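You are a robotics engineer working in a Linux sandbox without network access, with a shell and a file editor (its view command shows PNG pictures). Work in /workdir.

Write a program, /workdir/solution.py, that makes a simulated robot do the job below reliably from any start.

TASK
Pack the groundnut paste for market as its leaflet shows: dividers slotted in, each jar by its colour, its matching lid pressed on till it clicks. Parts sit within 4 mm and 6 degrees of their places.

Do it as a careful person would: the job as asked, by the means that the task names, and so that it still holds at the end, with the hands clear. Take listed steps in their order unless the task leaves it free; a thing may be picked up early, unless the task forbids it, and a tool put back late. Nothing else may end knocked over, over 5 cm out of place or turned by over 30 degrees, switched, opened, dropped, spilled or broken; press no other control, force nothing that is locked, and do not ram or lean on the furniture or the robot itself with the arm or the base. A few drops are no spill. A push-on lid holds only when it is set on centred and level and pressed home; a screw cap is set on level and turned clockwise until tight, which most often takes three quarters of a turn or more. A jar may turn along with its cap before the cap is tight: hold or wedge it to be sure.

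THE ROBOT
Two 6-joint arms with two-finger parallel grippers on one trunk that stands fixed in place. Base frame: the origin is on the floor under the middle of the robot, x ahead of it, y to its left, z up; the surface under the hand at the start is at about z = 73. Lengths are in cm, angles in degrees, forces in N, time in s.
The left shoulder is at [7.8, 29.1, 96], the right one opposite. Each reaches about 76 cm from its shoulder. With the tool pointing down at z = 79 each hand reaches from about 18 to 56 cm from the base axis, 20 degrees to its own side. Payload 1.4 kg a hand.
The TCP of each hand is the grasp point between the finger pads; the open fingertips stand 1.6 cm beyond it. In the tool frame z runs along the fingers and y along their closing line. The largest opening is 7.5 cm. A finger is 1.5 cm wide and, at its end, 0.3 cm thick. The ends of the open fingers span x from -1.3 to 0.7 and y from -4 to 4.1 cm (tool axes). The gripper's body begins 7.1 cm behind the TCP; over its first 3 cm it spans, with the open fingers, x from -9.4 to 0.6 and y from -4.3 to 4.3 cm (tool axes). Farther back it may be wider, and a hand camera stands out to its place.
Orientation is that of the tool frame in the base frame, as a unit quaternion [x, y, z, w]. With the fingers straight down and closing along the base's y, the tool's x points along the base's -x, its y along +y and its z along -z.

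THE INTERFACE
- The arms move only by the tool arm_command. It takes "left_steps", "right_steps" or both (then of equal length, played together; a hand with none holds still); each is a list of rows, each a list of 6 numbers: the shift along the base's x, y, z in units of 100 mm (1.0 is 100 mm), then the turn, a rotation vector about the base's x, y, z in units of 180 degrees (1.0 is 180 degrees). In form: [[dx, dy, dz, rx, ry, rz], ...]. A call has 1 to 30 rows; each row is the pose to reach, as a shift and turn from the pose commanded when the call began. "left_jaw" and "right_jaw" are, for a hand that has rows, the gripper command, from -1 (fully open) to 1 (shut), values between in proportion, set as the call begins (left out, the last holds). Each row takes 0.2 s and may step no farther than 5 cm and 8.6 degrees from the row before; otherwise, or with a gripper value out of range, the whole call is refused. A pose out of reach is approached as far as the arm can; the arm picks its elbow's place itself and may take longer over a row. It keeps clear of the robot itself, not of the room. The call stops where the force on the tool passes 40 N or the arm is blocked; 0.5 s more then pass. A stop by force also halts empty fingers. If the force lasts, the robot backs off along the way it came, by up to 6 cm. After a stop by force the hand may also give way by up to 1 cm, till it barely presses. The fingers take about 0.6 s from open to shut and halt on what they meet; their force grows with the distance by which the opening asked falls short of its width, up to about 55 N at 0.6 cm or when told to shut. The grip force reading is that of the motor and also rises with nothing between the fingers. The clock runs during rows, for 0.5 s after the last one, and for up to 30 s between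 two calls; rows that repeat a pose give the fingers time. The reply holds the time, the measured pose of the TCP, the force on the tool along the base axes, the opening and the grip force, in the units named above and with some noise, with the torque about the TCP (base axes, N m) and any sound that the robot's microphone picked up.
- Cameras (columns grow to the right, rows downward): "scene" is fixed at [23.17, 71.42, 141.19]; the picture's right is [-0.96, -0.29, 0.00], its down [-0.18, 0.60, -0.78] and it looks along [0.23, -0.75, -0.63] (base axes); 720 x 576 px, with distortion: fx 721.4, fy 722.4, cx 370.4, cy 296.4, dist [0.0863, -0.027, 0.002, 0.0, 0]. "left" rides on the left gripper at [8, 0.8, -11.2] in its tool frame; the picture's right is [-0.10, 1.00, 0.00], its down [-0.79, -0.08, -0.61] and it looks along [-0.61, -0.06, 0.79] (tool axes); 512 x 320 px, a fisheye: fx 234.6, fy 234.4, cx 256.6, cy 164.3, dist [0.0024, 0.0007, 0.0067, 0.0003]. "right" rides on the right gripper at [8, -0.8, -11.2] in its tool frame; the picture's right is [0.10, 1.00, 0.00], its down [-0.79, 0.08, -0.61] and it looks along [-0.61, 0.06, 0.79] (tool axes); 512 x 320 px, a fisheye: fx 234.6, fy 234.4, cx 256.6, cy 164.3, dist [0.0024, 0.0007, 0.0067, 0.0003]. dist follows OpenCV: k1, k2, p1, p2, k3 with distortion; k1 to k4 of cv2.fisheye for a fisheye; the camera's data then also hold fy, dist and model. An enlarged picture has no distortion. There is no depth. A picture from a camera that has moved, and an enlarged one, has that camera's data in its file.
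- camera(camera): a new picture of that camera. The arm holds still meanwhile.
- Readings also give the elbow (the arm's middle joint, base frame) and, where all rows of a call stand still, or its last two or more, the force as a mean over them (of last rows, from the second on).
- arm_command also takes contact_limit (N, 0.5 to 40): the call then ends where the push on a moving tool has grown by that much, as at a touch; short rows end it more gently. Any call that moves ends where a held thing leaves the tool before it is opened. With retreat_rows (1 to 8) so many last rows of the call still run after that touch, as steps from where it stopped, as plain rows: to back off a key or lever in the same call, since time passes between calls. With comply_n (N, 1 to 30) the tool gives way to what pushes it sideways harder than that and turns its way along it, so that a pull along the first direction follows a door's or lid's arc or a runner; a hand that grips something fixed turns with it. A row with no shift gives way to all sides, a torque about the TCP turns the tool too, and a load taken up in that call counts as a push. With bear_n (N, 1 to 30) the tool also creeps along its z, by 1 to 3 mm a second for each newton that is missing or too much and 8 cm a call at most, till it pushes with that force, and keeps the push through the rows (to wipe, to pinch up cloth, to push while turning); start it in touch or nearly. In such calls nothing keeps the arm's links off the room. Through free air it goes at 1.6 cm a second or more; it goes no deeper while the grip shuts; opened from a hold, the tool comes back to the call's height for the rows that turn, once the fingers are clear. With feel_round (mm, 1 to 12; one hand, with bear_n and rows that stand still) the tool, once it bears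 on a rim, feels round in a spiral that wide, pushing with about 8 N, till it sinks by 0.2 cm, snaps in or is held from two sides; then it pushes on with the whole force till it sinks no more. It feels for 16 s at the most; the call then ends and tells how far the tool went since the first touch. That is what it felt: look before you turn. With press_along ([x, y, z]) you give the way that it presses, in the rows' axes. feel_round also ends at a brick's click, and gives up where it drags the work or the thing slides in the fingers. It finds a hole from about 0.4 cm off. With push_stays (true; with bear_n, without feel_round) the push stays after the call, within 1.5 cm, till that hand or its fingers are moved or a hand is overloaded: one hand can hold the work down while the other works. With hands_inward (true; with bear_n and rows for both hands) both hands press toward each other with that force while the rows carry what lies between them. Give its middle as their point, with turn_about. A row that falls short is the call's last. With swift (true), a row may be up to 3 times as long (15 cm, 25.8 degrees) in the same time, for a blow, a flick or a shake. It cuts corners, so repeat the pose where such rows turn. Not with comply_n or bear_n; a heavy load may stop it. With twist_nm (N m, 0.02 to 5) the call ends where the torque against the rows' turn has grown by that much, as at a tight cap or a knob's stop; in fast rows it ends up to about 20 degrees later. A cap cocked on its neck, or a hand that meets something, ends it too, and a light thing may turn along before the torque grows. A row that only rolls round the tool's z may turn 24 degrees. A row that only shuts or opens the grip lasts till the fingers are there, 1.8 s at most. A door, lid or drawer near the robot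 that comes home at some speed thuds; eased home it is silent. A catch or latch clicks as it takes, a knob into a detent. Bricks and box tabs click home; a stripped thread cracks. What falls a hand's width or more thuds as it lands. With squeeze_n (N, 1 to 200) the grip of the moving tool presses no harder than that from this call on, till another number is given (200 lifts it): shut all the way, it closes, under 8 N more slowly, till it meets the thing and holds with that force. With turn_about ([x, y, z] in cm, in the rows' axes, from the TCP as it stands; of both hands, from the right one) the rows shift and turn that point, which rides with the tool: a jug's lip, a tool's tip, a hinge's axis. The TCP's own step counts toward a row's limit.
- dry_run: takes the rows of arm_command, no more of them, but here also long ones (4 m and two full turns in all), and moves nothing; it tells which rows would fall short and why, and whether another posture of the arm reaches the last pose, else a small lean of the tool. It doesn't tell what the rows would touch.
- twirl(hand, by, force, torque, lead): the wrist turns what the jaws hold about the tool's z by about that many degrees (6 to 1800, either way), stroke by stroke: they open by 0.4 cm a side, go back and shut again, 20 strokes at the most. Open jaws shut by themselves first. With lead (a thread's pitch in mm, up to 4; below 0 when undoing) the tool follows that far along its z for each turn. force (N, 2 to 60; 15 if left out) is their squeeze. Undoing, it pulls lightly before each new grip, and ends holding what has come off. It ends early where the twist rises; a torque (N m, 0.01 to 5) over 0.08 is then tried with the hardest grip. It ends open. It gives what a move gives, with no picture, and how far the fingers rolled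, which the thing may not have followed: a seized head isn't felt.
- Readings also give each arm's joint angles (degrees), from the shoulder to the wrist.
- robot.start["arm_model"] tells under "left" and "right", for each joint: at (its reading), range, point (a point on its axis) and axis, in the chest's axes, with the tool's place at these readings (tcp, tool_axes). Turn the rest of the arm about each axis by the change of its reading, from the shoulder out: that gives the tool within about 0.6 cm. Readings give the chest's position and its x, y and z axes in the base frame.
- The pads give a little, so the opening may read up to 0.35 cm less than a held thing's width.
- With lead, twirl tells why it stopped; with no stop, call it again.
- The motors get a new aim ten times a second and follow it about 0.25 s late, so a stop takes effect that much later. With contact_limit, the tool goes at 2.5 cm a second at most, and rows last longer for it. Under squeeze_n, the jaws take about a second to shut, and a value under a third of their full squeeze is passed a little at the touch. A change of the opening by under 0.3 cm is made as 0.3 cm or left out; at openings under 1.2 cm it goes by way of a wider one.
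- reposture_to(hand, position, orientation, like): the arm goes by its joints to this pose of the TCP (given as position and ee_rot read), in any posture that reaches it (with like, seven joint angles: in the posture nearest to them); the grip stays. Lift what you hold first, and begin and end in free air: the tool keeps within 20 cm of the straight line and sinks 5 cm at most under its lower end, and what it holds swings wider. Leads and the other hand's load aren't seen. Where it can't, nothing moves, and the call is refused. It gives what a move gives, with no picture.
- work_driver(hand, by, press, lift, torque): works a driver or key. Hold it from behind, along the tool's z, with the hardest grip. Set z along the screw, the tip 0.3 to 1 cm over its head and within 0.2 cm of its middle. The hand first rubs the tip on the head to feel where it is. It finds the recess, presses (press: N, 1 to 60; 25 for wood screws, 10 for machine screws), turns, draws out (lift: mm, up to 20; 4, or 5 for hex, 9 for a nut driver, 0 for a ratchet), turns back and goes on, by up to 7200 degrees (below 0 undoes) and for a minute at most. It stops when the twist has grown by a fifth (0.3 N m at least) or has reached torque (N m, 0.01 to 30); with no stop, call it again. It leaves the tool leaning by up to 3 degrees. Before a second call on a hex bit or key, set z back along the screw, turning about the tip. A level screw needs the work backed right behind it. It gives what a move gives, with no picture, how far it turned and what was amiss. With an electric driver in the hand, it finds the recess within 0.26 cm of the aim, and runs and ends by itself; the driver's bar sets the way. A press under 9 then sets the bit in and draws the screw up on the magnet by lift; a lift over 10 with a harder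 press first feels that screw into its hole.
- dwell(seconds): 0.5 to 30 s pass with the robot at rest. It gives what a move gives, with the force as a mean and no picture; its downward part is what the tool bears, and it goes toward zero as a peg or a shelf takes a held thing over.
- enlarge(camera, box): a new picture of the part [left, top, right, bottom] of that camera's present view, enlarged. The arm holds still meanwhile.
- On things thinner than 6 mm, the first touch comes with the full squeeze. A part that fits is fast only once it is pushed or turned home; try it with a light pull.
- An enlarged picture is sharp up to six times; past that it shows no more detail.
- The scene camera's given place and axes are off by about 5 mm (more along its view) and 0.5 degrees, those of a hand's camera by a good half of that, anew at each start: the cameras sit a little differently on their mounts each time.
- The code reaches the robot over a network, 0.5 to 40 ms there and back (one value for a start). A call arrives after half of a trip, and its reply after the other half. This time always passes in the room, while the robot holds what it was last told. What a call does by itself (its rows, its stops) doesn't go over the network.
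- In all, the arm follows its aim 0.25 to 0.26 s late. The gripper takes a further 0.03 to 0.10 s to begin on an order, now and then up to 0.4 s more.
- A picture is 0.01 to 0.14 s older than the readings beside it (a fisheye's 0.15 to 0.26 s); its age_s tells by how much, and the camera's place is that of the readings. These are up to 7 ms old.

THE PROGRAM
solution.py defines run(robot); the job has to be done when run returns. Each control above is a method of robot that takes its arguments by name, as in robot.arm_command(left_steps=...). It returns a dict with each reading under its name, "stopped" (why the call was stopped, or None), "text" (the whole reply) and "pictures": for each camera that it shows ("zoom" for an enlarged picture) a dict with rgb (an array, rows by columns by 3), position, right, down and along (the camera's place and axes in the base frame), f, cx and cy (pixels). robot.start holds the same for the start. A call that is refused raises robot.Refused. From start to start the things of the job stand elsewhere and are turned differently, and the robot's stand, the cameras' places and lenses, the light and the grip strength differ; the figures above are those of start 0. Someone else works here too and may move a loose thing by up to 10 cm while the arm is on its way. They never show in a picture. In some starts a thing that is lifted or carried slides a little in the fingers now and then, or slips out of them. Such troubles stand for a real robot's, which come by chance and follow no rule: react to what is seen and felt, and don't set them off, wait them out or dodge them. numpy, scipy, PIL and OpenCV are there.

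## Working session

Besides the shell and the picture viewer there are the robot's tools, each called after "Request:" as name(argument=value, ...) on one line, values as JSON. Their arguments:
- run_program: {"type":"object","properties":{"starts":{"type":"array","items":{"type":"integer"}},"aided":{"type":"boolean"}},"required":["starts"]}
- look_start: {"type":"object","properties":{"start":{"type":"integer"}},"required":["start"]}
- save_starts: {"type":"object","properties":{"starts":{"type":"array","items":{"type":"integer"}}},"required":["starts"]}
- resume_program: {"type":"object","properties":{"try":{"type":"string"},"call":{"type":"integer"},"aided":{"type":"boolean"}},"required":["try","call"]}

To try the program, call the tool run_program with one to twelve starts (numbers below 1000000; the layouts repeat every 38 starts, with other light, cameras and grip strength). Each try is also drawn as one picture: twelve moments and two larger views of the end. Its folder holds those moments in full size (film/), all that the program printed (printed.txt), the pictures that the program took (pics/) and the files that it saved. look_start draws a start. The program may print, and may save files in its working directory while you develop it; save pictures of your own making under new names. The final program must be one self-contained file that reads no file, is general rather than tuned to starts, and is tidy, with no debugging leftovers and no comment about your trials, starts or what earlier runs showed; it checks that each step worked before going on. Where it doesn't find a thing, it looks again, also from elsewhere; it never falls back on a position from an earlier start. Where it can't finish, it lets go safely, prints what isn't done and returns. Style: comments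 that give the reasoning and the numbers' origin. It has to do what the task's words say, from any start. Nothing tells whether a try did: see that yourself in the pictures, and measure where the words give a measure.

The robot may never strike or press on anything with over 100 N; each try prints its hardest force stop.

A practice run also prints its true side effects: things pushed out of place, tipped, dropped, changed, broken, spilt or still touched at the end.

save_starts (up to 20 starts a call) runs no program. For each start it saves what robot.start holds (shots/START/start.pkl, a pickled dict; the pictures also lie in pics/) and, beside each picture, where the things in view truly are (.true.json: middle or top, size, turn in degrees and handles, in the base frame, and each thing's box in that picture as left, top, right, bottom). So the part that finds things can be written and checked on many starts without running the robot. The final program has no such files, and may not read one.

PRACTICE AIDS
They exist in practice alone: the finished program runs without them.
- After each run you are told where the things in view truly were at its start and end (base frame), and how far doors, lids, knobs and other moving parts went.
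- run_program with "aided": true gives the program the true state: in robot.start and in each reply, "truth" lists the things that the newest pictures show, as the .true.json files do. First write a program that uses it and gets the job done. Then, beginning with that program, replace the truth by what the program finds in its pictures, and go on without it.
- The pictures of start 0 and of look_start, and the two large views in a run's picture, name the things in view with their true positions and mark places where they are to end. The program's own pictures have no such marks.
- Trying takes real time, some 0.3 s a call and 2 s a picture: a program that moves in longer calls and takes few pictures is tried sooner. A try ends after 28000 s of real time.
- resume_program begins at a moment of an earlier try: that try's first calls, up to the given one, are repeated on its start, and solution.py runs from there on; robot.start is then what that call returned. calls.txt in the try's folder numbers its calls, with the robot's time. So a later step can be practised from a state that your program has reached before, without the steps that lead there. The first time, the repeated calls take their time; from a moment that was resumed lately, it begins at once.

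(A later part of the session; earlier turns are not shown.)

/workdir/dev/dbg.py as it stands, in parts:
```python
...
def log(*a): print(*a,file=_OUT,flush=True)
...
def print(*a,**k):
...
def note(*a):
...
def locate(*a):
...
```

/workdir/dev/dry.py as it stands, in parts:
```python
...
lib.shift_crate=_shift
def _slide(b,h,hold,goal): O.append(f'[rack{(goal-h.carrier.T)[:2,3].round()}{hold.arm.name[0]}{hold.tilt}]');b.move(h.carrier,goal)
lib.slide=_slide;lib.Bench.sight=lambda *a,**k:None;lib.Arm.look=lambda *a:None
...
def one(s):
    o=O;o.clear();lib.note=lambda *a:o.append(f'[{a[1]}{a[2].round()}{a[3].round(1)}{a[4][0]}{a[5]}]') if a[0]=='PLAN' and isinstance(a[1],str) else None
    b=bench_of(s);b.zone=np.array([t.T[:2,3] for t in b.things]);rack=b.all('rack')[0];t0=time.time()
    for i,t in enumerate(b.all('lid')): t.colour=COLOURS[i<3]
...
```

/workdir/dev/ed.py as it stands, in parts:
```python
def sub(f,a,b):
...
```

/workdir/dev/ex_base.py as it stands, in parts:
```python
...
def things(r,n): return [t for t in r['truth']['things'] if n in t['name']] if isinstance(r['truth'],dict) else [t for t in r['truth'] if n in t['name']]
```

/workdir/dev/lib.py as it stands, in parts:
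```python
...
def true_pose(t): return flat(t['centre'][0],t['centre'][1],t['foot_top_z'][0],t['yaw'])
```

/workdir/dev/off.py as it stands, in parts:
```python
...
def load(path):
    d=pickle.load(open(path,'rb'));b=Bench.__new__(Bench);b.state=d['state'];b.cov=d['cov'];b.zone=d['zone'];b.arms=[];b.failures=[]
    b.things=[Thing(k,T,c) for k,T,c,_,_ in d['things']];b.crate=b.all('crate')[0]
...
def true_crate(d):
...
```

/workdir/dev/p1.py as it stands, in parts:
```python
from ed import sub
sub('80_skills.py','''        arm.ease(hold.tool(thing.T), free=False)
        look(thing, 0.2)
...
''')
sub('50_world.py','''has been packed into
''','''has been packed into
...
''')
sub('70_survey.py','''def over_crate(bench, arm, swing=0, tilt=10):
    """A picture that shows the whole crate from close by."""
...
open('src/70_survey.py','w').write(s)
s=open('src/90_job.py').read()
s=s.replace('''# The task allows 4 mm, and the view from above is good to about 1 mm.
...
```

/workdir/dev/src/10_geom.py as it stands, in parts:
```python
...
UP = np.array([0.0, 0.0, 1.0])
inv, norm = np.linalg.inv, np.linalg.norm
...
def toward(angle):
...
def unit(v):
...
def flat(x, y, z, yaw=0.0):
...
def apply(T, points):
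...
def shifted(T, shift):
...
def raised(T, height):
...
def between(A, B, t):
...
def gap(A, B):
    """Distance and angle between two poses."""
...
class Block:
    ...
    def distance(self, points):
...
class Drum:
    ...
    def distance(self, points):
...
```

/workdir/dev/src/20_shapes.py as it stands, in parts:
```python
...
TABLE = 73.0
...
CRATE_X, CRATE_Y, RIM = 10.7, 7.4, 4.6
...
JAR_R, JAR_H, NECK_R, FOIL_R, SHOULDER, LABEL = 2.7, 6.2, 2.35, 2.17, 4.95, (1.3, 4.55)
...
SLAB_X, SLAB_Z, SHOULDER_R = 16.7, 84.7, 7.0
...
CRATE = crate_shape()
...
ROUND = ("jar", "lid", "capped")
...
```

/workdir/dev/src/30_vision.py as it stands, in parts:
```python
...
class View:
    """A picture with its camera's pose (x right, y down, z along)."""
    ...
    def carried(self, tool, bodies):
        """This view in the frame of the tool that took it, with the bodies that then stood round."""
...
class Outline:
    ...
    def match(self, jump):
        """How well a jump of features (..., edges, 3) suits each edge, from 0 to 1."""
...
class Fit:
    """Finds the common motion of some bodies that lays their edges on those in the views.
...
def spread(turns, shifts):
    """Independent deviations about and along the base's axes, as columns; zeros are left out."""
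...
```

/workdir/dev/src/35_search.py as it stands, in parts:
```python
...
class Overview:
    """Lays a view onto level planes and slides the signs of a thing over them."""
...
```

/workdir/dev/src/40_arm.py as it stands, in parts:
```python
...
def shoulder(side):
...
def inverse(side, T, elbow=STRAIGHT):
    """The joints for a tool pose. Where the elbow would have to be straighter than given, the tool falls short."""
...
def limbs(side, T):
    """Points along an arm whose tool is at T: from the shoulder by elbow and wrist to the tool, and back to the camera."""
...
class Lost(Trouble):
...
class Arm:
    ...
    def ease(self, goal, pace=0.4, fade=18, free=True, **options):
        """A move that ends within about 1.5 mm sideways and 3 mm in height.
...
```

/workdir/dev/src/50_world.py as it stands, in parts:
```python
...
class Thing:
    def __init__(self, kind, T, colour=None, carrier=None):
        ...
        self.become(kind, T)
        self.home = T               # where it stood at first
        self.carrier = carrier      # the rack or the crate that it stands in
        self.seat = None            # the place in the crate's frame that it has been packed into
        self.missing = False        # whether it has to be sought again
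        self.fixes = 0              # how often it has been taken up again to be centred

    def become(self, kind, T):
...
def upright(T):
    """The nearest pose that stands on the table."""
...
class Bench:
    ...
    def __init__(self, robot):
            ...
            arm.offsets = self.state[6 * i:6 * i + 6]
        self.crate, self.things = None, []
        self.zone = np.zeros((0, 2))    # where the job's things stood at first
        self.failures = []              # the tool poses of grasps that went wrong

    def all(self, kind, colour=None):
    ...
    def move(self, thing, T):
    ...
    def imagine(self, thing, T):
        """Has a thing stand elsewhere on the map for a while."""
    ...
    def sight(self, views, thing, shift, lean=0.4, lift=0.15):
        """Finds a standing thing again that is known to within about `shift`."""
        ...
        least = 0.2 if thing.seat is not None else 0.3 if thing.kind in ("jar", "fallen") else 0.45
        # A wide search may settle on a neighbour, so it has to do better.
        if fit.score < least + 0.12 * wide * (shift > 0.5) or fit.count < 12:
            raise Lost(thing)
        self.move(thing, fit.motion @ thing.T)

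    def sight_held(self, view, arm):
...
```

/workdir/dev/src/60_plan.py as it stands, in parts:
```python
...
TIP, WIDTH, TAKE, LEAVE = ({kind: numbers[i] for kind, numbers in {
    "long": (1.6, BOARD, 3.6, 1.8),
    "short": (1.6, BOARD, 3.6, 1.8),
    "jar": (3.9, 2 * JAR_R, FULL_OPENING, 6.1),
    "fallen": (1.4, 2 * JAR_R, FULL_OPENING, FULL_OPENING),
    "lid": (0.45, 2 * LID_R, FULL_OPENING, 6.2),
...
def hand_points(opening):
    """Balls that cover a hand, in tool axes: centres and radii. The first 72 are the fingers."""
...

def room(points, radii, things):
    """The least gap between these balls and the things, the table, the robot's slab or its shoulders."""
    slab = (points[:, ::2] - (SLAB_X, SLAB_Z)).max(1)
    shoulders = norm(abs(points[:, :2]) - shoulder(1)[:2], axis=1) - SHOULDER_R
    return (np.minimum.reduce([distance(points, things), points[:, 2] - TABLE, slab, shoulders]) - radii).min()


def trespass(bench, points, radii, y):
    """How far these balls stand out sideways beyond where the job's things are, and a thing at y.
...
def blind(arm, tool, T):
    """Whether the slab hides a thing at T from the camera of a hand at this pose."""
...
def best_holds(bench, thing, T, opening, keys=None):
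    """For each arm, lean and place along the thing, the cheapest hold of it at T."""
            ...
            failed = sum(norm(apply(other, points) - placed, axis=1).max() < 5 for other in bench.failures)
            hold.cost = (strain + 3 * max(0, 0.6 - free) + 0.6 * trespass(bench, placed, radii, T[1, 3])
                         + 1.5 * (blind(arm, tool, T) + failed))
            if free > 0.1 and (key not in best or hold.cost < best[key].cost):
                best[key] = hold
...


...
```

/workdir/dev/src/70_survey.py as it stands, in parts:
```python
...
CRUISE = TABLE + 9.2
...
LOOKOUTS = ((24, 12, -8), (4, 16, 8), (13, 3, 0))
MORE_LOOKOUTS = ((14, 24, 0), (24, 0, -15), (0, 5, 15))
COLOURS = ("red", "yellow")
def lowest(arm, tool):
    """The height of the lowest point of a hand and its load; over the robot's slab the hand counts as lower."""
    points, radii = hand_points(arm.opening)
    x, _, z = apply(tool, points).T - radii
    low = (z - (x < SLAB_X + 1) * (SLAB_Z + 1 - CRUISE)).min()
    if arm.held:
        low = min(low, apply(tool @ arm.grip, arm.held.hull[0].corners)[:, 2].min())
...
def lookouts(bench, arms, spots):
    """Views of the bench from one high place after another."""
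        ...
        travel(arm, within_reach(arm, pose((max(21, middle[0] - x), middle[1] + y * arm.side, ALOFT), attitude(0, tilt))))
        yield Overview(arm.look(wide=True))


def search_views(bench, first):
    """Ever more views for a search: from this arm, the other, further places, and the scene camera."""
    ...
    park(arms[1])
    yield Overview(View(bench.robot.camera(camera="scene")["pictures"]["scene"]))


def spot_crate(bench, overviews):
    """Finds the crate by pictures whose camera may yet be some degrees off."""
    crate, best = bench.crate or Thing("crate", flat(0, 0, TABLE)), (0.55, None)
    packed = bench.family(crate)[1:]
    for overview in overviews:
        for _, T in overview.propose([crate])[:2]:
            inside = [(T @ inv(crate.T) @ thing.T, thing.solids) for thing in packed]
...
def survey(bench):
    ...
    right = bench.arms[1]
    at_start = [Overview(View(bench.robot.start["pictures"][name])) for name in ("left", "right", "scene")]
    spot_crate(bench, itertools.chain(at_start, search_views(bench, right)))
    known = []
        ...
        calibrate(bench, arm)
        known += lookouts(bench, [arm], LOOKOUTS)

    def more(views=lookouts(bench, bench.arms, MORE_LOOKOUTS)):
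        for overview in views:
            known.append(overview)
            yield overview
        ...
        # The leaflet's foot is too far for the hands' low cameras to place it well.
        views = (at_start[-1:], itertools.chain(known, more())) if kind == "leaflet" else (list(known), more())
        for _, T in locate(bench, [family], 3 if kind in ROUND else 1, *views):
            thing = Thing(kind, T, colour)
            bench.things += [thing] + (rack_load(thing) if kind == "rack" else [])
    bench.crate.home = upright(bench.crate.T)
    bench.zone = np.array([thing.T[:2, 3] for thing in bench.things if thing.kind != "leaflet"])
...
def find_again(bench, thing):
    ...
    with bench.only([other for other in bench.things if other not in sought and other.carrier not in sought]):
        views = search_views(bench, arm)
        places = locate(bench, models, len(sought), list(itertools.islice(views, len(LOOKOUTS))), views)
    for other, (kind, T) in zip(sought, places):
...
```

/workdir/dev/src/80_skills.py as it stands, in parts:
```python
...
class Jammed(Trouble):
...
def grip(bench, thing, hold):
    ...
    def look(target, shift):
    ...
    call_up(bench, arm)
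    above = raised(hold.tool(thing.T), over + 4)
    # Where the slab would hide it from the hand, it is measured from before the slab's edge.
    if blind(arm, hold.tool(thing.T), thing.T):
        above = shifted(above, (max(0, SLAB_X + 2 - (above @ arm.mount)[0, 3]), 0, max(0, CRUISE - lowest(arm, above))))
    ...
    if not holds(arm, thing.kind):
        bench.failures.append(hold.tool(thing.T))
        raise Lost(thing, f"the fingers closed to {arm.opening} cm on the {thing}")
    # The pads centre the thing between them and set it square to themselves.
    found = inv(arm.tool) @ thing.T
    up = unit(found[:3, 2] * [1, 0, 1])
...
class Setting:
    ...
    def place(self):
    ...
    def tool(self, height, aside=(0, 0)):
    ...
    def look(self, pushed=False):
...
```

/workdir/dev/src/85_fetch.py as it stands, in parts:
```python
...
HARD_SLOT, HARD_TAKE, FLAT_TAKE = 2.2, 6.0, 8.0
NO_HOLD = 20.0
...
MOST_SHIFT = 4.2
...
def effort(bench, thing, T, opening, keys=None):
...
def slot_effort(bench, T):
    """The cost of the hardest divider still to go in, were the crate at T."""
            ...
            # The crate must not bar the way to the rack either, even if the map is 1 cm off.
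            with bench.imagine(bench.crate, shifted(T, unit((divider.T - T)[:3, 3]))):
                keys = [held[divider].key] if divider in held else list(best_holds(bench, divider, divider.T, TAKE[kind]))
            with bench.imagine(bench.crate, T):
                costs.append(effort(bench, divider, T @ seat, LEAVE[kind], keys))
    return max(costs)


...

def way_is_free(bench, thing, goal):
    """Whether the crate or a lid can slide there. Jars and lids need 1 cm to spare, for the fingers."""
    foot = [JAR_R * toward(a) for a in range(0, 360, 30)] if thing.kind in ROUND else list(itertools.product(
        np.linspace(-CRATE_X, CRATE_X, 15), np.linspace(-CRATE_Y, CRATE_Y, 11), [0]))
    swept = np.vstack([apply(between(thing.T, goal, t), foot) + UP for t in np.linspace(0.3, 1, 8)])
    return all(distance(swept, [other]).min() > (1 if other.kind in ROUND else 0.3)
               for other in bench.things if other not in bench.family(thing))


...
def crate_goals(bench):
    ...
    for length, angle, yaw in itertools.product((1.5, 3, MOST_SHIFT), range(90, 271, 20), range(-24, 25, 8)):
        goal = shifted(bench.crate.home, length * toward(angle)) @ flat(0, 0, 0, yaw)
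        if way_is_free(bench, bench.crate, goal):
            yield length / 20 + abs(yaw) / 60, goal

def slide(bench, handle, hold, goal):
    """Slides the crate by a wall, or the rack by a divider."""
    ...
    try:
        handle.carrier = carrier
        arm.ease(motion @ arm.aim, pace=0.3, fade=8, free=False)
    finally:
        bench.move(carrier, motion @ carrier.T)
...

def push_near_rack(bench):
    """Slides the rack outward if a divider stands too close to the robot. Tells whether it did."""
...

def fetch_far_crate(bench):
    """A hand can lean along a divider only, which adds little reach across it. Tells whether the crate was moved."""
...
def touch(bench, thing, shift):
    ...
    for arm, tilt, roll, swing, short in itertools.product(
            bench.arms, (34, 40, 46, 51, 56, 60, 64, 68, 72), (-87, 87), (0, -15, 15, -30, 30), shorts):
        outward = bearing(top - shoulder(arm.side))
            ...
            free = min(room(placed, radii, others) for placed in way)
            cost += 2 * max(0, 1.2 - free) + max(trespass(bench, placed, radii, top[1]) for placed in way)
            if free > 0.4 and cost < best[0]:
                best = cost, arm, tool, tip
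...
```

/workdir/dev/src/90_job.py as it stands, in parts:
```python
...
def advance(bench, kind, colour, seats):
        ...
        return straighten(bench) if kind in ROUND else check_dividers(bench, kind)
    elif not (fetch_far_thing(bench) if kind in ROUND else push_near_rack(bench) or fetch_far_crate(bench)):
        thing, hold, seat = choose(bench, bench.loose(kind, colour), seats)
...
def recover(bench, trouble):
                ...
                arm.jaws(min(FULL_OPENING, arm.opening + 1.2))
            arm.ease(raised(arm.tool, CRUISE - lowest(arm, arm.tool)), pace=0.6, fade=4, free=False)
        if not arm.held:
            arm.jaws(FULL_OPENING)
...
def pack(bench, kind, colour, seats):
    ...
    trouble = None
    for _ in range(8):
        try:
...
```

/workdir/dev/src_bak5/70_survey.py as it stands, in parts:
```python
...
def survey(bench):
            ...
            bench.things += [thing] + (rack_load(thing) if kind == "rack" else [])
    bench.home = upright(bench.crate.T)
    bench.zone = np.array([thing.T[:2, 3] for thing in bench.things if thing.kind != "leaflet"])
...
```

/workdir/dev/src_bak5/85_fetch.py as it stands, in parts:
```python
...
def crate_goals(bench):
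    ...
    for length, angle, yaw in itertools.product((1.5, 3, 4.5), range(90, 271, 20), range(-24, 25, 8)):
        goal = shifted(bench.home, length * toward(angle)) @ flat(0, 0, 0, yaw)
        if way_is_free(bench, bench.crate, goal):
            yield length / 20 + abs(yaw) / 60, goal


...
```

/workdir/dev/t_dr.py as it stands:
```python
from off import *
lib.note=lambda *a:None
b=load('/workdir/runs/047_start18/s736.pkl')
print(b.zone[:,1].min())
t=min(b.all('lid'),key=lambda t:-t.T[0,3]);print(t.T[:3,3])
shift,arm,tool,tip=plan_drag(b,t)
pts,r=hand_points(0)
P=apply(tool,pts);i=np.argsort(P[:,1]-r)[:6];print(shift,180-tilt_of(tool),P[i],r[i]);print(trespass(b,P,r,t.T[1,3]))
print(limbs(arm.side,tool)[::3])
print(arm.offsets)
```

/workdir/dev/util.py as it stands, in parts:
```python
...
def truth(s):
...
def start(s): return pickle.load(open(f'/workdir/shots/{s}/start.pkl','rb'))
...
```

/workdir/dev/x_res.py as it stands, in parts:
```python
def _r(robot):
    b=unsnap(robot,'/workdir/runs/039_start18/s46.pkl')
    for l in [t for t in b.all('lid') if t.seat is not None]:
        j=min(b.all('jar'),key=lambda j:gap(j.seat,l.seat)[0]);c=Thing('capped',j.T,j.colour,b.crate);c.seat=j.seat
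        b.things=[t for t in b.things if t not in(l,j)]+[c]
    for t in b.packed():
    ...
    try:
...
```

```bash
cd /workdir/dev; sed -n '676,684p' ../runs/047_start37/calls.txt | cut -c1-400; sed -n '472,490p' ../runs/047_start37/log.txt | cut -c1-200; cat > t_37.py <<'E'
from off import *
lib.note=lambda *a:None
b=load('/workdir/runs/047_start37/s675.pkl')
t=b.all('lid')[0];print(t.T[:3,3])
H=best_holds(b,t,t.T,7.5)
for k,h in H.items(): print(k[0].name,k[1],round(h.heading),round(h.cost,1))
h=H[b.arms[0],12,0.0];tool=h.tool(t.T);pts,r=hand_points(7.5);P=apply(tool,pts)
i=np.argsort(P[:,0]-r)[:6];print(P[i],r[i]);print(inverse(1,tool));print(limbs(1,tool)[::3])
E
python3 t_37.py
```

```text
676 1338.5 s arm_command
677 1344.0 s arm_command
678 1344.8 s arm_command
679 1345.5 s arm_command
680 1345.5 s enlarge
681 1346.7 s arm_command
682 1347.8 s arm_command
683 1351.1 s arm_command
684 1352.2 s arm_command
PLAN yellow lid [23.96 -8.01] [-6.6 -3.3] left 12 0.0 -85 0.8 call 675
    [300] yellow lid score 0.84 n 63 z 0.5 [-0.12  0.01  0.   -0.21  0.21 -0.11]
PRINT Trouble: the left arm was stopped: out of reach.
TROUBLE the left arm was stopped: out of reach [('grip', 1683), ('ease', 948), ('_p', 2578), ('play', 904)] call 681
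PLAN yellow lid [23.75 -7.81] [-6.6 -3.3] left 12 0.0 -85 1.2 call 685
    [301] yellow lid score 0.85 n 65 z 0.4 [-0.13  0.    0.    0.07  0.06 -0.02]
PRINT Trouble: the left arm was stopped: out of reach.
TROUBLE the left arm was stopped: out of reach [('grip', 1683), ('ease', 948), ('_p', 2578), ('play', 904)] call 690
PLAN yellow lid [23.82 -7.75] [-6.6 -3.3] left 12 0.0 -85 1.0 call 694
    [302] yellow lid score 0.83 n 65 z 0.3 [-0.13 -0.02  0.    0.09  0.03  0.  ]
    [303] yellow lid score 0.81 n 63 z 0.4 [-0.11  0.02  0.    0.09  0.    0.04]
PRINT Trouble: the left arm was stopped: out of reach.
TROUBLE the left arm was stopped: out of reach [('grip', 1686), ('ease', 948), ('_p', 2578), ('play', 904)] call 702
PRINT Trouble: the left arm was stopped: out of reach.
TROUBLE the left arm was stopped: out of reach [('recover', 2475), ('ease', 948), ('_p', 2578), ('play', 904)] call 704
PRINT Trouble: the left arm was stopped: out of reach.
TROUBLE the left arm was stopped: out of reach [('recover', 2475), ('ease', 948), ('_p', 2578), ('play', 904)] call 706
PLAN yellow lid [23.99 -7.72] [-6.6 -3.3] left 12 0.0 -85 0.8 call 710
    [304] yellow lid score 0.85 n 65 z 0.3 [-0.12  0.03  0.   -0.07  0.02 -0.03]
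[23.96 -8.01 73.33]
left -3 -65 0.7
left 5 -65 0.4
left 12 -85 0.3
left 19 -85 0.5
left 26 -95 1.0
left 32 -95 1.4
left 37 -95 2.0
left 41 -95 2.6
left 45 -95 3.2
right -3 51 0.8
right 5 71 0.6
right 12 91 0.5
right 19 91 0.5
right 26 91 0.8
right 32 91 1.4
right 37 101 2.2
right 41 101 2.8
right 45 111 3.4
right 49 111 4.0
right 53 111 4.5
[[ 17.66  -6.68  80.48]
 [ 17.95  -5.43  85.03]
 [ 18.02  -6.18  81.51]
 [ 18.05 -10.9   81.38]
 [ 18.41 -10.4   86.09]
 [ 18.48 -11.14  82.57]] [0.4 0.6 0.6 0.4 0.6 0.6]
[-65.02  45.25  94.21  29.23  -4.02 -19.29]
[[  6.    30.    96.  ]
 [ 10.75  19.8  107.15]
 [ 13.92  13.01 114.59]
 [ 19.98  -0.01 101.4 ]
 [ 24.03  -8.69  92.61]
 [ 23.98  -8.18  82.31]
 [ 23.95  -7.85  75.43]
 [ 23.39  -1.78  81.01]]
```

```bash
cd /workdir/dev; cat > t_cr.py <<'E'
from off import *
import re
for r in sys.argv[1:]:
  for r in sorted(glob.glob('/workdir/runs/'+r)):
    plans=[(int(l.split('call')[-1]),' '.join(l.split()[1:3])) for l in open(r+'/log.txt') if l.startswith('PLAN')]
    P=[]
    for f in sorted(glob.glob(r+'/L*.pkl'),key=lambda f:int(f.split('/L')[-1][:-4])):
        d=pickle.load(open(f,'rb'));C=true_crate(d) if d['truth'] else None
        if C is not None: P.append((d['n'],C[:2,3]))
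    o=[]
    for (n,w),(m,_) in zip(plans,plans[1:]+[(99999,0)]):
        a=[p for k,p in P if k<=n];b=[p for k,p in P if k<=m]
        a=a[-1] if a else P[0][1]
        if b and norm(b[-1]-a)>0.35: o.append(f"{''.join(x[0] for x in w.split())}@{n}:{b[-1][0]-a[0]:.1f},{b[-1][1]-a[1]:.1f}")
    print(r[-7:],' '.join(o))
E
python3 t_cr.py '046*' '047*'
```

```text
start21 ld@49:0.2,-1.0
start23 ld@62:0.1,0.4 sd@118:-2.9,-1.6
start27 sd@110:0.3,-0.3 sd@225:-0.7,-0.4 rj@284:-0.4,0.1 yj@404:-0.4,-0.2
start28 ld@44:-0.2,0.4 sd@146:0.5,-0.1
start29 sd@131:-0.6,0.3 yj@333:-0.3,-0.2
start30 sd@148:-0.8,0.5
start18 rj@251:-0.2,0.4 rj@288:-0.5,0.0
start20 rj@201:-0.4,0.2
start26 sc@55:-2.2,1.9 sc@82:1.5,-2.4 sc@101:-3.3,1.1
start34 
start35 ld@51:-0.6,0.8 sd@131:0.3,-0.5 sd@175:-0.9,0.2 rj@225:-0.3,0.5 rj@293:-0.6,0.1
start36 sc@87:-4.1,-1.3 sd@196:-0.9,-0.4 sd@231:-0.5,-0.2 rj@302:-0.4,-0.3 rj@337:-0.3,0.2
start37 ld@52:-0.5,0.2 sd@101:-0.5,-0.3 sd@136:-0.5,0.6 rj@184:-0.3,0.3 rj@221:-0.7,0.2 rj@258:-0.5,0.2 yj@309:-0.3,0.2
```

```bash
cd /workdir/dev; cat > t_g.py <<'E'
from off import *
import re
for r in sorted(glob.glob('/workdir/runs/04[67]_*')):
    s=int(r.split('start')[1]);L=open(r+'/log.txt').read().split('\n');o=[]
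    TT=np.array([t['centre'][:2] for t in truth(s)])
    for i,l in enumerate(L):
        if re.match('PLAN (red|yellow)',l):
            m=re.search(r'\[ *([-\d. ]+)\]$',L[i+1]);p=np.array(re.search(r'\[([-\d. ]+)\]',l).group(1).split(),float)
            if m and 'crate' not in L[i+1]:
                v=np.array(m.group(1).split(),float)[3:5];t=TT[norm(TT-p,axis=1).argmin()]
                if norm(v)>1.6: o.append(f'T{t.round()} map{(p-t).round(1)} arm{(p+v-t).round(1)}')
    d=pickle.load(open(sorted(glob.glob(r+'/s[0-9]*.pkl'),key=lambda f:int(f.split('/s')[-1][:-4]))[0],'rb'))
    c=[t for t in truth(s) if 'crate' in t['name']][0]['centre'][:2]
    if o: print(r[-7:],'crate',(d['state'][12:14]-c).round(1),' | '.join(o))
E
python3 t_g.py
```

```text
start21 crate [ 1.2 -1.7] T[ 36. -13.] map[-1.1 -0.5] arm[ 0.2 -1.8] | T[ 52. -10.] map[-2.   0.7] arm[ 0.3 -2.4]
start23 crate [-0.9 -0.8] T[61. 26.] map[-2.4 -0.4] arm[-0.4 -0.8] | T[ 64. -12.] map[-2.3 -0.4] arm[-0.7 -1.3]
start27 crate [ 0.3 -1.8] T[58. 26.] map[-1.5 -0.3] arm[ 1.1 -1.7] | T[28. 24.] map[-1.9  0.1] arm[ 1.1 -0.9] | T[ 37. -13.] map[-1.5 -0. ] arm[-0.2 -1.8] | T[ 58. -15.] map[-1.4 -0.3] arm[-0.3 -2.1]
start28 crate [ 0.7 -0. ] T[ 69. -21.] map[-0.8  2. ] arm[0.7 0.3]
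start30 crate [ 0.6 -0.7] T[67. 40.] map[-1.2  1.3] arm[ 1.6 -0.6] | T[53. 29.] map[-0.9  0.1] arm[ 1.3 -0.6] | T[69. -7.] map[-1.5  1.1] arm[ 0.5 -1. ]
start18 crate [-0.   1.1] T[ 75. -24.] map[-0.7  0.2] arm[1.2 2.1] | T[68. -2.] map[-2.  -4.6] arm[ 4.4 -2.2] | T[ 75. -24.] map[-1.   1.9] arm[1.1 1.6]
start35 crate [-1.3  0.5] T[48. 23.] map[-1.  -1.1] arm[-1.7  0.9]
```

```bash
cd /workdir/dev; grep -n "def carried" -A12 src/30_vision.py; grep -n "^class Fit" -A62 src/30_vision.py; grep -n "def spread" -A8 src/30_vision.py;  grep -n "def best_fit" -A16 src/30_vision.py; ls ../runs/046_start27/pics | head -24 | tr '\n' ' '
```

```text
35:    def carried(self, tool, bodies):
36-        """This view in the frame of the tool that took it, with the bodies that then stood round."""
37-        view = copy.copy(self)
38-        view.T, view.hand = inv(tool) @ self.T, [(inv(tool) @ T, solids) for T, solids in self.hand + bodies]
39-        return view
40-
41-    def inside(self, pixels, margin=0):
42-        return ((pixels >= margin) & (pixels <= self.size - 1 - margin)).all(-1)
43-
44-
45-def sample(image, pixels):
46-    """The image's values at an array of pixels (any shape, x and y last)."""
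47-    flat_pixels = pixels.reshape(-1, 2).astype(np.float32)
158:class Fit:
159-    """Finds the common motion of some bodies that lays their edges on those in the views.
160-
161-    The motion is a twist about the pivot. `spread` (6 x k) holds its independent
162-    standard deviations as columns, so a fit can be tied to a plane or an axis.
163-    `others` are bodies that stay put and only hide things or lie behind them.
164-    """
165-
166-    def __init__(self, views, bodies, others, pivot, spread, seed=0):
167-        self.views, self.bodies, self.others, self.pivot, self.spread = views, bodies, others, pivot, spread
168-        self.z = np.zeros(spread.shape[1])      # the motion, in units of the spread's columns
169-        self.cov = np.eye(len(self.z))
170-        self.score, self.count = 0.0, 0         # the share and the number of the edge pieces that were found
171-        self._search(np.random.default_rng(seed))
172-        for reach in (7, 4):
173-            self._refine(reach)
174-
175-    @property
176-    def motion(self):
177-        return twist(self.spread @ self.z, self.pivot)
178-
179-    def _outlines(self):
180-        moved = [(self.motion @ T, solids) for T, solids in self.bodies]
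181-        return [o for o in (Outline(view, moved, self.others) for view in self.views) if len(o.points)]
182-
183-    def _linearise(self, outline):
184-        pixels, normals, lengths, change = outline.linearise(np.eye(4), self.pivot + (self.spread @ self.z)[3:])
185-        return pixels, normals, lengths, change @ self.spread
186-
187-    def _search(self, rng):
188-        """Cross-entropy search: draw motions, keep the best, and look at ever finer detail."""
189-        root = np.eye(len(self.z)) * 1.3
190-        tones = {id(view): features(view.rgb) for view in self.views}
191-        for stage in range(9):
192-            if stage % 3 == 0:
193-                start = self.z
194-                found = [(o, *self._linearise(o)) for o in self._outlines()]
195-            if not found:
196-                return
197-            draws = self.z + rng.standard_normal((400, len(self.z))) @ root.T
198-            draws[0] = self.z
199-            total, edges = np.zeros(len(draws)), 0
200-            for outline, pixels, normals, _, change in found:
201-                scatter = np.median(norm(np.einsum("ni,nij->nj", normals, change) @ root, axis=1))
202-                width = float(np.clip(scatter * 0.35, 1.5, 7))
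203-                tone = cv2.GaussianBlur(tones[id(outline.view)], (0, 0), width * 0.6)
204-                at = pixels + (change @ (draws - start).T).transpose(2, 0, 1)
205-                jump = sample(tone, at + width * normals) - sample(tone, at - width * normals)
206-                total += (outline.match(jump) * outline.view.inside(at)).sum(1)
207-                edges += len(pixels)
208-            total = total / edges - 0.002 * (draws ** 2).sum(1)
209-            best = draws[np.argsort(-total)[:30]]
210-            self.z = best[:12].mean(0)
211-            root = np.linalg.cholesky(0.8 * np.atleast_2d(np.cov(best.T)) + 0.2 * root @ root.T)
212-
213-    def _refine(self, reach):
214-        """Least squares on the nearest suitable steps of colour, with a window that narrows."""
215-        rows, offsets, weights, ideal = [], [], [], []
216-        for outline in self._outlines():
217-            pixels, normals, lengths, change = self._linearise(outline)
218-            offset, weight = outline.peaks(pixels, normals, lengths, reach)
219-            rows.append(np.einsum("ni,nij->nj", normals, change))
220-            offsets.append(offset)
240:def spread(turns, shifts):
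241-    """Independent deviations about and along the base's axes, as columns; zeros are left out."""
242-    columns = np.diag(np.r_[np.broadcast_to(turns, 3), np.broadcast_to(shifts, 3)].astype(float))
243-    return columns[:, columns.any(0)]
244-
245-
246-def best_fit(views, bodies, others, pivot, spreads, enough):
247-    """Fits within ever wider spreads until the score is enough. Gives the best fit and its spread's index.
248-
246:def best_fit(views, bodies, others, pivot, spreads, enough):
247-    """Fits within ever wider spreads until the score is enough. Gives the best fit and its spread's index.
248-
249-    Too narrow a spread may lay the edges on neighbouring ones, which shows as a
250-    middling score or as a motion of many standard deviations.
251-    """
252-    ranked = []
253-    for index, columns in enumerate(spreads):
254-        fit = Fit(views, bodies, others, pivot, columns, index)
255-        ranked.append((fit.score - 0.004 * max(0, fit.z @ fit.z - 9) - 0.02 * index, fit, index))
256-        if ranked[-1][0] > enough:
257-            break
258-    return max(ranked, key=lambda entry: entry[0])[1:]
000_left.json 000_left.png 000_right.json 000_right.png 000_scene.json 000_scene.png 006_right.json 006_right.png 011_right.json 011_right.png 015_right.json 015_right.png 020_left.json 020_left.png 026_zoom.json 026_zoom.png 031_zoom.json 031_zoom.png 036_zoom.json 036_zoom.png 041_right.json 041_right.png 046_right.json 046_right.png 
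```

```bash
cd /workdir/dev; cat > t_al.py <<'E'
from off import *
import multiprocessing as mp
lib.note=lambda *a:None
def align(b,view,sp):
    fit=Fit([view],[(b.crate.T,CRATE)],[],view.T[:3,3],sp)
    return (view.carried(fit.motion,[]) if fit.score>0.55 and fit.count>100 else view),fit
def one(r):
    s=int(r.split('start')[1])
    f0=sorted(glob.glob(r+'/s[0-9]*.pkl'),key=lambda f:int(f.split('/s')[-1][:-4]))[0];b=load(f0);n0=pickle.load(open(f0,'rb'))['n']
    views=[]
    for f in sorted(glob.glob(r+'/pics/*_left.json')+glob.glob(r+'/pics/*_right.json')):
        n=int(os.path.basename(f).split('_')[0])
        if 0<n<=n0:
            a=b.arms['right' in f];v=View(dict(json.load(open(f)),rgb=cv2.imread(f[:-4]+'png')[:,:,::-1]));v.joints=inverse(a.side,v.T@inv(a.given_mount));a.held=None;a.place(v);views.append(v)
    views=views[-6:]
    TC=[true_pose(t) for t in truth(s) if 'crate' in t['name']][0];G=b.crate.T@inv(TC)
    TT=np.array([apply(G,t['centre'])[:2] for t in truth(s) if 'jar' in t['name']])
    out=r[-7:]
    for sp in (None,spread(2,0.4),spread(1.5,0.8)):
        A=[(v,None) if sp is None else align(b,v,sp) for v in views];ov=[Overview(v) for v,_ in A]
        b.things=[t for t in b.things if t.kind not in ROUND];E=[]
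        try:
          for kind,col in itertools.product(('jar','lid'),COLOURS):
            for _,T in locate(b,[[Thing(kind,flat(0,0,TABLE),col)]],3,ov,[]):
                b.things.append(Thing(kind,T,col));d=T[:2,3]-TT;E.append(d[norm(d,axis=1).argmin()])
        except Trouble as e: out+=str(e)
        E=np.array(E);out+=f' | mean{E.mean(0).round(1)} rms {np.sqrt((E**2).sum(1).mean()):.1f} max {norm(E,axis=1).max():.1f}'+('' if sp is None else f' {min(f.score for _,f in A):.2f}')
    return out
with mp.Pool(2) as p:
    for o in p.imap(one,sorted(glob.glob('/workdir/runs/04[67]_*'))): print(o,flush=True)
E
time python3 t_al.py
```

```text
start21 | mean[-0.7 -0.4] rms 1.0 max 1.7 | mean[0.1 0.2] rms 0.3 max 0.6 0.66 | mean[0.1 0.2] rms 0.4 max 0.7 0.64
start23 | mean[-0.6  0.1] rms 0.9 max 1.9 | mean[0.1 0.1] rms 0.3 max 0.7 0.60 | mean[0.1 0.2] rms 0.3 max 0.6 0.60
start27 | mean[-0.7  0. ] rms 0.9 max 1.8 | mean[-0.3  0.3] rms 0.7 max 1.8 0.48 | mean[-0.3  0.3] rms 0.8 max 1.8 0.48
start28 | mean[-0.3 -0.1] rms 0.5 max 0.9 | mean[0.1 0.1] rms 0.3 max 0.8 0.67 | mean[0.1 0.1] rms 0.4 max 0.8 0.67
start29 | mean[-0.5 -0.3] rms 0.7 max 1.0 | mean[0.  0.1] rms 0.2 max 0.4 0.62 | mean[0.1 0.1] rms 0.3 max 0.5 0.60
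start30 | mean[-0.3  0.2] rms 0.7 max 1.5 | mean[0.2 0.2] rms 0.4 max 0.7 0.67 | mean[0.1 0.2] rms 0.4 max 0.8 0.70
start18a yellow jar is not to be seen | mean[-0.6 -0.1] rms 0.7 max 0.8 | mean[0.2 0.2] rms 0.4 max 0.8 0.63 | mean[0.2 0.2] rms 0.5 max 0.8 0.64
start20 | mean[-0.4 -0.1] rms 0.6 max 1.0 | mean[0.2 0.2] rms 0.4 max 0.9 0.63 | mean[0.2 0.2] rms 0.4 max 1.0 0.64
start26 | mean[-0.5  0.3] rms 0.7 max 1.0 | mean[0.1 0.2] rms 0.4 max 0.6 0.61 | mean[0.1 0.2] rms 0.4 max 0.6 0.61
start34 | mean[-0.4 -0.2] rms 0.7 max 1.3 | mean[0.2 0.3] rms 0.4 max 0.8 0.64 | mean[0.2 0.3] rms 0.5 max 1.1 0.64
start35 | mean[-0.8  0.3] rms 1.1 max 1.4 | mean[0.2 0.2] rms 0.3 max 0.4 0.63 | mean[0.1 0.2] rms 0.3 max 0.4 0.63
start36 | mean[-0.4  0.4] rms 0.8 max 1.2 | mean[-0.  0.] rms 0.4 max 0.9 0.51 | mean[-0.   0.1] rms 0.5 max 1.0 0.51
start37a yellow lid is not to be seen | mean[-0.5 -0.3] rms 0.9 max 1.8a yellow lid is not to be seen | mean[0.3 0.2] rms 0.4 max 0.6 0.62a yellow lid is not to be seen | mean[0.3 0.2] rms 0.4 max 0.7 0.65
real	2m42.535s
user	5m18.643s
sys	0m1.407s
```

```bash
cd /workdir/dev; cat > t_ed.py <<'E'
from ed import sub
# 1 aligned lookouts
sub('70_survey.py','''        yield Overview(arm.look(wide=True))
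''','''        yield arm.look(wide=True)
''')
sub('70_survey.py','''    yield Overview(View(bench.robot.camera(camera="scene")["pictures"]["scene"]))


def spot_crate(bench, overviews):
    """Finds the crate by pictures whose camera may yet be some degrees off."""
    crate, best = bench.crate or Thing("crate", flat(0, 0, TABLE)), (0.55, None)
    packed = bench.family(crate)[1:]
    for overview in overviews:
''','''    yield View(bench.robot.camera(camera="scene")["pictures"]["scene"])


def aligned(bench, views):
    """An arm's errors change with its posture, so each view is turned until the crate shows where it is mapped."""
    for view in views:
        fit = Fit([view], [(thing.T, thing.solids) for thing in bench.family(bench.crate)], [], view.T[:3, 3], spread(2.0, 0.4))
        yield Overview(view.carried(fit.motion, []) if fit.score > 0.45 and fit.count > 100 else view)


def spot_crate(bench, views):
    """Finds the crate by pictures whose camera may yet be some degrees off."""
    crate, best = bench.crate or Thing("crate", flat(0, 0, TABLE)), (0.55, None)
    packed = bench.family(crate)[1:]
    for overview in map(Overview, views):
''')
sub('70_survey.py','''    at_start = [Overview(View(bench.robot.start["pictures"][name])) for name in ("left", "right", "scene")]
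''','''    at_start = [View(bench.robot.start["pictures"][name]) for name in ("left", "right", "scene")]
''')
sub('70_survey.py','''        known += lookouts(bench, [arm], LOOKOUTS)

    def more(views=lookouts(bench, bench.arms, MORE_LOOKOUTS)):
''','''        known += lookouts(bench, [arm], LOOKOUTS)
    known = list(aligned(bench, known))

    def more(views=aligned(bench, lookouts(bench, bench.arms, MORE_LOOKOUTS))):
''')
sub('70_survey.py','''        views = (at_start[-1:], itertools.chain(known, more())) if kind == "leaflet" else (list(known), more())
''','''        views = ([Overview(at_start[-1])], itertools.chain(known, more())) if kind == "leaflet" else (list(known), more())
''')
sub('70_survey.py','''        views = search_views(bench, arm)
        places''','''        views = aligned(bench, search_views(bench, arm))
        places''')
# 2 gate
sub('50_world.py','''        # A wide search may settle on a neighbour, so it has to do better.
        if fit.score < least + 0.12 * wide * (shift > 0.5) or fit.count < 12:
            raise Lost(thing)
        self.move(thing, fit.motion @ thing.T)
''','''        # A wide search may settle on a neighbour, so it has to do better, and must not end at a twin's place.
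        found = fit.motion @ thing.T
        nearest = min([thing] + self.all(thing.kind, thing.colour), key=lambda twin: gap(twin.T, found)[0])
        if fit.score < least + 0.12 * wide * (shift > 0.5) or fit.count < 12 or nearest is not thing:
            raise Lost(thing)
        self.move(thing, found)
''')
sub('50_world.py','''        self.fixes = 0              # how often it has been taken up again to be centred
''','''        self.fixes = 0              # how often its place has been corrected
''')
sub('50_world.py','''        self.home = T               # where it stood at first
''','')
sub('50_world.py','''        self.crate, self.things = None, []
''','''        self.crate, self.things = None, []
        self.home = None                # where the crate stood at first
''')
sub('70_survey.py','bench.crate.home = upright','bench.home = upright')
# 3, 4
sub('85_fetch.py','''            with bench.imagine(bench.crate, shifted(T, unit((divider.T - T)[:3, 3]))):
                keys = [held[divider].key] if divider in held else list(best_holds(bench, divider, divider.T, TAKE[kind]))
            with bench.imagine(bench.crate, T):
                costs.append(effort(bench, divider, T @ seat, LEAVE[kind], keys))
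''','''            with bench.imagine(bench.crate, shifted(T, unit((divider.T - T)[:3, 3]))):
                keys = best_holds(bench, divider, divider.T, TAKE[kind])
            with bench.imagine(bench.crate, T):
                keys = [held[divider].key] if divider in held else best_holds(bench, divider, divider.T, TAKE[kind], keys)
                costs.append(effort(bench, divider, T @ seat, LEAVE[kind], keys))
''')
sub('85_fetch.py','''def way_is_free(bench, thing, goal):
    """Whether the crate or a lid can slide there. Jars and lids need 1 cm to spare, for the fingers."""
    foot = [JAR_R * toward(a) for a in range(0, 360, 30)] if thing.kind in ROUND else list(itertools.product(
        np.linspace(-CRATE_X, CRATE_X, 15), np.linspace(-CRATE_Y, CRATE_Y, 11), [0]))
    swept = np.vstack([apply(between(thing.T, goal, t), foot) + UP for t in np.linspace(0.3, 1, 8)])
    return all(distance(swept, [other]).min() > (1 if other.kind in ROUND else 0.3)
               for other in bench.things if other not in bench.family(thing))
''','''def footprint(thing):
    """Points that cover a thing's foot, 1 cm up."""
    x, y, _ = np.max([solid.corners for solid in thing.hull], axis=(0, 1))
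    return apply(thing.T, [JAR_R * toward(a) + UP for a in range(0, 360, 30)] if thing.kind in ROUND
                 else list(itertools.product(np.linspace(-x, x, 15), np.linspace(-y, y, 11), [1])))


def way_is_free(bench, thing, goal):
    """Whether a thing can slide there with all that stands in it. Jars and lids need 1 cm to spare, for the fingers."""
    family = bench.family(thing)
    foot = apply(inv(thing.T), np.vstack([footprint(member) for member in family]))
    swept = np.vstack([apply(between(thing.T, goal, t), foot) for t in np.linspace(0.3, 1, 8)])
    return all(distance(swept, [other]).min() > (1 if other.kind in ROUND else 0.3)
               for other in bench.things if other not in family)
''')
sub('85_fetch.py','''        goal = shifted(bench.crate.home, length * toward(angle)) @ flat(0, 0, 0, yaw)
        if way_is_free(bench, bench.crate, goal):
''','''        goal = shifted(bench.home, length * toward(angle)) @ flat(0, 0, 0, yaw)
        shift, turning = gap(bench.crate.T, goal)
        if (shift > 1 or turning > 4) and way_is_free(bench, bench.crate, goal):
''')
sub('85_fetch.py',open('src/85_fetch.py').read().split('def push_near_rack')[1].split('def fetch_far_crate')[0].join(['def push_near_rack','']),'''def shift_rack(bench):
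    """Slides the rack once, if it stands too close to the robot, or to a crate that has to come nearer.

    Tells whether it did.
    """
    rack, = bench.all("rack")
    dividers = bench.family(rack)[1:]
    if rack.fixes or not dividers:
        return False
    if rack.T[0, 3] < SLAB_X + 15:
        # The map may be 1.5 cm off.
        with bench.imagine(rack, shifted(rack.T, -1.5 * toward(0))):
            needed = any(effort(bench, divider, divider.T, TAKE[divider.kind]) == NO_HOLD for divider in dividers)
        angles = 0, 20, -20
    else:
        # An open hand needs 4 cm beside a divider.
        needed = (distance(footprint(bench.crate), dividers).min() < MOST_SHIFT + 4
                  and slot_effort(bench, upright(bench.crate.T)) > HARD_SLOT)
        angles = 180, 160, 200, 140, 220
    if not needed:
        return False
    goals = [shifted(upright(rack.T), MOST_SHIFT * toward(angle)) for angle in angles]
    ways = [(divider, hold) for divider in dividers for hold in best_holds(bench, divider, divider.T, TAKE[divider.kind]).values()]
    if not ways:
        return False
    divider, hold = min(ways, key=lambda way: way[1].cost)
    slide(bench, divider, hold, next((goal for goal in goals if way_is_free(bench, rack, goal)), goals[0]))
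    bench.sight([hold.arm.look()], rack, 0.6)
    note("DONE", rack.T[:2, 3])
    return True


''')
sub('85_fetch.py','''        handle.carrier = carrier
''','''        handle.carrier = carrier
        carrier.fixes += 1
''')
sub('90_job.py','push_near_rack','shift_rack')
# 5
sub('85_fetch.py','(0, -15, 15, -30, 30), shorts','(0, -15, 15, -30, 30, -40, 40, -50, 50), shorts')
sub('85_fetch.py','''            cost += 2 * max(0, 1.2 - free) + max(trespass(bench, placed, radii, top[1]) for placed in way)
''','''            # Lying so flat, the hand is lower than most of the neighbours' things.
            cost += 2 * max(0, 1.2 - free) + 3 * max(trespass(bench, placed, radii + 1, top[1]) for placed in way)
''')
# 6
sub('60_plan.py','''def room(points, radii, things):
    """The least gap between these balls and the things, the table, the robot's slab or its shoulders."""
    slab = (points[:, ::2] - (SLAB_X, SLAB_Z)).max(1)
    shoulders = norm(abs(points[:, :2]) - shoulder(1)[:2], axis=1) - SHOULDER_R
    return (np.minimum.reduce([distance(points, things), points[:, 2] - TABLE, slab, shoulders]) - radii).min()
''','''def berth(points, radii):
    """The least gap between these balls and the robot's slab or its shoulders."""
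    slab = (points[:, ::2] - (SLAB_X, SLAB_Z)).max(1)
    shoulders = norm(abs(points[:, :2]) - shoulder(1)[:2], axis=1) - SHOULDER_R
    return (np.minimum(slab, shoulders) - radii).min()


def room(points, radii, things):
    """The least gap between these balls and the things, the table or the robot."""
    return min((np.minimum(distance(points, things), points[:, 2] - TABLE) - radii).min(), berth(points, radii))
''')
sub('60_plan.py','''            hold.cost = (strain + 3 * max(0, 0.6 - free) + 0.6 * trespass(bench, placed, radii, T[1, 3])
                         + 1.5 * (blind(arm, tool, T) + failed))
''','''            # The robot shuns its own body by its readings, which may be 2 cm off.
            hold.cost = (strain + 3 * max(0, 0.6 - free) + max(0, 2 - berth(placed, radii))
                         + 0.6 * trespass(bench, placed, radii, T[1, 3]) + 1.5 * (blind(arm, tool, T) + failed))
''')
sub('80_skills.py','''    above = raised(hold.tool(thing.T), over + 4)
    shift, angle = gap(arm.aim, above)
''','''    # It counts as failed until the fingers are shut on the thing, so that a new try takes another hold.
    bench.failures.append(hold.tool(thing.T))
    above = raised(hold.tool(thing.T), over + 4)
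    shift, angle = gap(arm.aim, above)
''')
sub('80_skills.py','''        bench.failures.append(hold.tool(thing.T))
        raise Lost(thing, f"the fingers closed to {arm.opening} cm on the {thing}")
''','''        raise Lost(thing, f"the fingers closed to {arm.opening} cm on the {thing}")
    bench.failures.pop()
''')
sub('90_job.py','''            arm.ease(raised(arm.tool, CRUISE - lowest(arm, arm.tool)), pace=0.6, fade=4, free=False)
''','''            points, radii = hand_points(arm.opening)
            outward = np.clip(2 - berth(apply(arm.tool, points), radii), 0, 2)
            arm.ease(shifted(arm.tool, (outward, 0, CRUISE - lowest(arm, arm.tool))), pace=0.6, fade=4, free=False)
''')
sub('90_job.py','for _ in range(8):','for _ in range(12):')
E
python3 t_ed.py; grep -n "\.home" src/*.py dbg.py dry.py off.py x_res.py | cut -c1-160; grep -n "corners" src/10_geom.py
```

```text
src/50_world.py:50:        self.home = None                # where the crate stood at first
src/70_survey.py:261:    bench.home = upright(bench.crate.T)
src/85_fetch.py:75:        goal = shifted(bench.home, length * toward(angle)) @ flat(0, 0, 0, yaw)
dbg.py:71:    d=dict(n=b.robot.n,state=b.state,cov=b.cov,zone=b.zone,home=[t.home for t in T],things=[(t.kind,t.T,t.colour,ix(t.carrier),next((i for i,s in enum
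dbg.py:79:    for t,h in zip(b.things,d['home'] if isinstance(d['home'],list) else [d['home']]): t.home=h
dry.py:10:        if h: O.append(f'[shift{(g-b.crate.home)[:2,3].round()}{wrap(yaw_of(g)-yaw_of(b.crate.home)):.0f}{h.arm.name[0]}{h.tilt}]');b.move(b.crate,g);
117:    def __init__(self, corners, stuff, bevel=0.0, seam=0):
118:        self.corners = np.array(corners, float)
120:        self.planes = np.unique(ConvexHull(self.corners).equations.round(6), axis=0)
121:        on = abs(self.corners @ self.planes[:, :3].T + self.planes[:, 3]) < 1e-4
123:        for a, b in itertools.combinations(range(len(self.corners)), 2):
126:                span = self.corners[b] - self.corners[a]
130:                rows += [(self.corners[a] + span * spot, unit(span), *faces, np.full(3, bevel)) for spot in spots]
159:        self.corners = np.array(list(itertools.product((-radius, radius), (-radius, radius), zs)))
196:        self.T, self.solid, self.corners = T, solid, apply(T, solid.corners)
```

```bash
cd /workdir/dev; python3 - <<'E'
import re
s=open('dbg.py').read()
s=s.replace("home=[t.home for t in T],","home=b.home,fixes=[t.fixes for t in T],")
s=s.replace("    for t,h in zip(b.things,d['home'] if isinstance(d['home'],list) else [d['home']]): t.home=h\n","    b.home=d['home'][0] if isinstance(d['home'],list) else d['home']\n    for t,n in zip(b.things,d.get('fixes',[])): t.fixes=n\n")
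open('dbg.py','w').write(s)
s=open('dry.py').read()
s=s.replace('b.crate.home','b.home').replace('push_near_rack','shift_rack').replace("rack=b.all('rack')[0];","rack=b.all('rack')[0];b.home=b.crate.T;").replace("b.move(h.carrier,goal)","b.move(h.carrier,goal);h.carrier.fixes+=1")
open('dry.py','w').write(s)
s=open('off.py').read()
s=s.replace("b.failures=[]","b.failures=[];b.home=d['home'][0] if isinstance(d['home'],list) else d['home']")
open('off.py','w').write(s)
E
python3 t_dr.py; (time python3 dry.py 2 26 15 24 25 33 36 18 9 31 6 11 22 32 37 7) 2>&1 | cut -c1-260
```

```text
-24.292182751953824
[ 75.96 -21.65  72.91]
[-10.   0.   0.] 68.0 [[ 65.82 -26.75  81.72]
 [ 65.18 -26.46  80.01]
 [ 64.55 -26.16  78.3 ]
 [ 63.92 -25.86  76.58]
 [ 66.97 -25.92  80.04]
 [ 63.29 -25.56  74.87]] [0.6 0.6 0.6 0.6 0.4 0.6]
0
[[  6.   -30.    96.  ]
 [ 21.16 -26.22  98.62]
 [ 31.26 -23.71 100.37]
 [ 48.07 -19.52  89.28]
 [ 59.27 -16.73  81.89]
 [ 68.41 -19.56  78.02]
 [ 74.5  -21.45  75.44]
 [ 71.83 -13.98  77.73]]
[ 1.43 -0.02 -0.05 -2.39  0.63  3.18]
2 [rack[-4 0]l12] r26 r12 r19 r37 l26> l57> r26 r26 l49 r19 l26 r37 r26 r26 r37 r12 r19 t23
26 [rack[-4 0]r12] [shift[-4 -1]8l19] l26 r32 l19 [drag[76 12][-8 6]l51] [drag[75 -3][-5 -9]r56] l41 l32 l26 l41 l26 l19 r41 r49 r19> l26 r26 r32 r45> l19 t59
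15 [rack[-4 0]l12] [shift[-4 -1]-24r19] l19 r32 r26 l12> l37> r32 r26 l19 l49 l32 l19 r32 r26 r19 r45 r37 r32 t87
24 [rack[-4 0]l12] [shift[-4 -1]-16l19] l26 r32 r26 [drag[ 77 -18][-7 0]r56] l37 l26 l19 l41 l26 l12 r32 l26 r26 r45 r12> r12> l26 l19 t80
25 [rack[-4 0]l12] [shift[-4 -1]24r12] r19 l32 l26 l26> l49 r32 r12 l49 r26 l26 r37 r26 r12 r37 r26 r19 t79
33 [rack[-4 0]l12] [shift[-4 1]8l19] l19 l26 l19 [drag[ 77 -16][-4 1]r56] l37 l32 l26 l41 l19 l19 r41 l32 r12> l26 r26 l19 r53> l12 t68
36 [rack[-4 0]r12] [shift[-4 -1]0r12] r19 r12 r19 l26 l45 l12> r26 l49 l26 l19 r37 r26 r19 r12 r45> r12 r19 t50
18 l19 l19 l12 [drag[ 75 -24][-3 3]r68] [fetch[68 -2][6.1]r49]> l32 l26 l26 l19 l53> r26 l19 r32 r19> l26 l26 r26 r45> l19 l19 t54
9 [rack[-4 0]l12] [shift[-4 1]0l12] l19 r19 l12 l26 l57> r26 l26 l41 l19 l19 r32 r32 l26 r26 r19 r53> l12 t53
31 [shift[-4 1]0l12] l19 l12 l12 [drag[70 2][ -7 -11]r56] l32 l19 l26 l37 l12 l19 r32 r19> l26 l19 r19 r26 r41 t47
6 [rack[4 1]l12] l19 r26 l12 l19 l19 l12 l12 l19 l19 r19 r26 l12 r12 r19 l12 t23
11 l19 l26 r19 l26 l19 l19 r32 l26 l12 r-3> l26 r26 r19 r32 r19 l12 t22
22 [rack[4 0]r12] l12 l19 r12 [drag[ 21 -29][1 4]l56] r5 l19 l19 l19 l19 r19 r26 r12 l19 r12 r12 r-3 t33
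32 [rack[4 0]l19] r12 r12 r12 r19 r26 l26 r19 l32 l19 r12 r12 r19 r12 r12 r12 t17
37 l12 r19 l12 l37 l19 l19 l12 l19 l19 r26 l32 l12 r12 r19 l12 t18
7 r26 r19 r12 [drag[ 69 -15][ 1 -7]r34] r37 l49 r26 l32 r19 l41 r41 r32 r26 r26 r19 r19 t19

real	6m8.018s
user	12m7.987s
sys	0m0.217s
```

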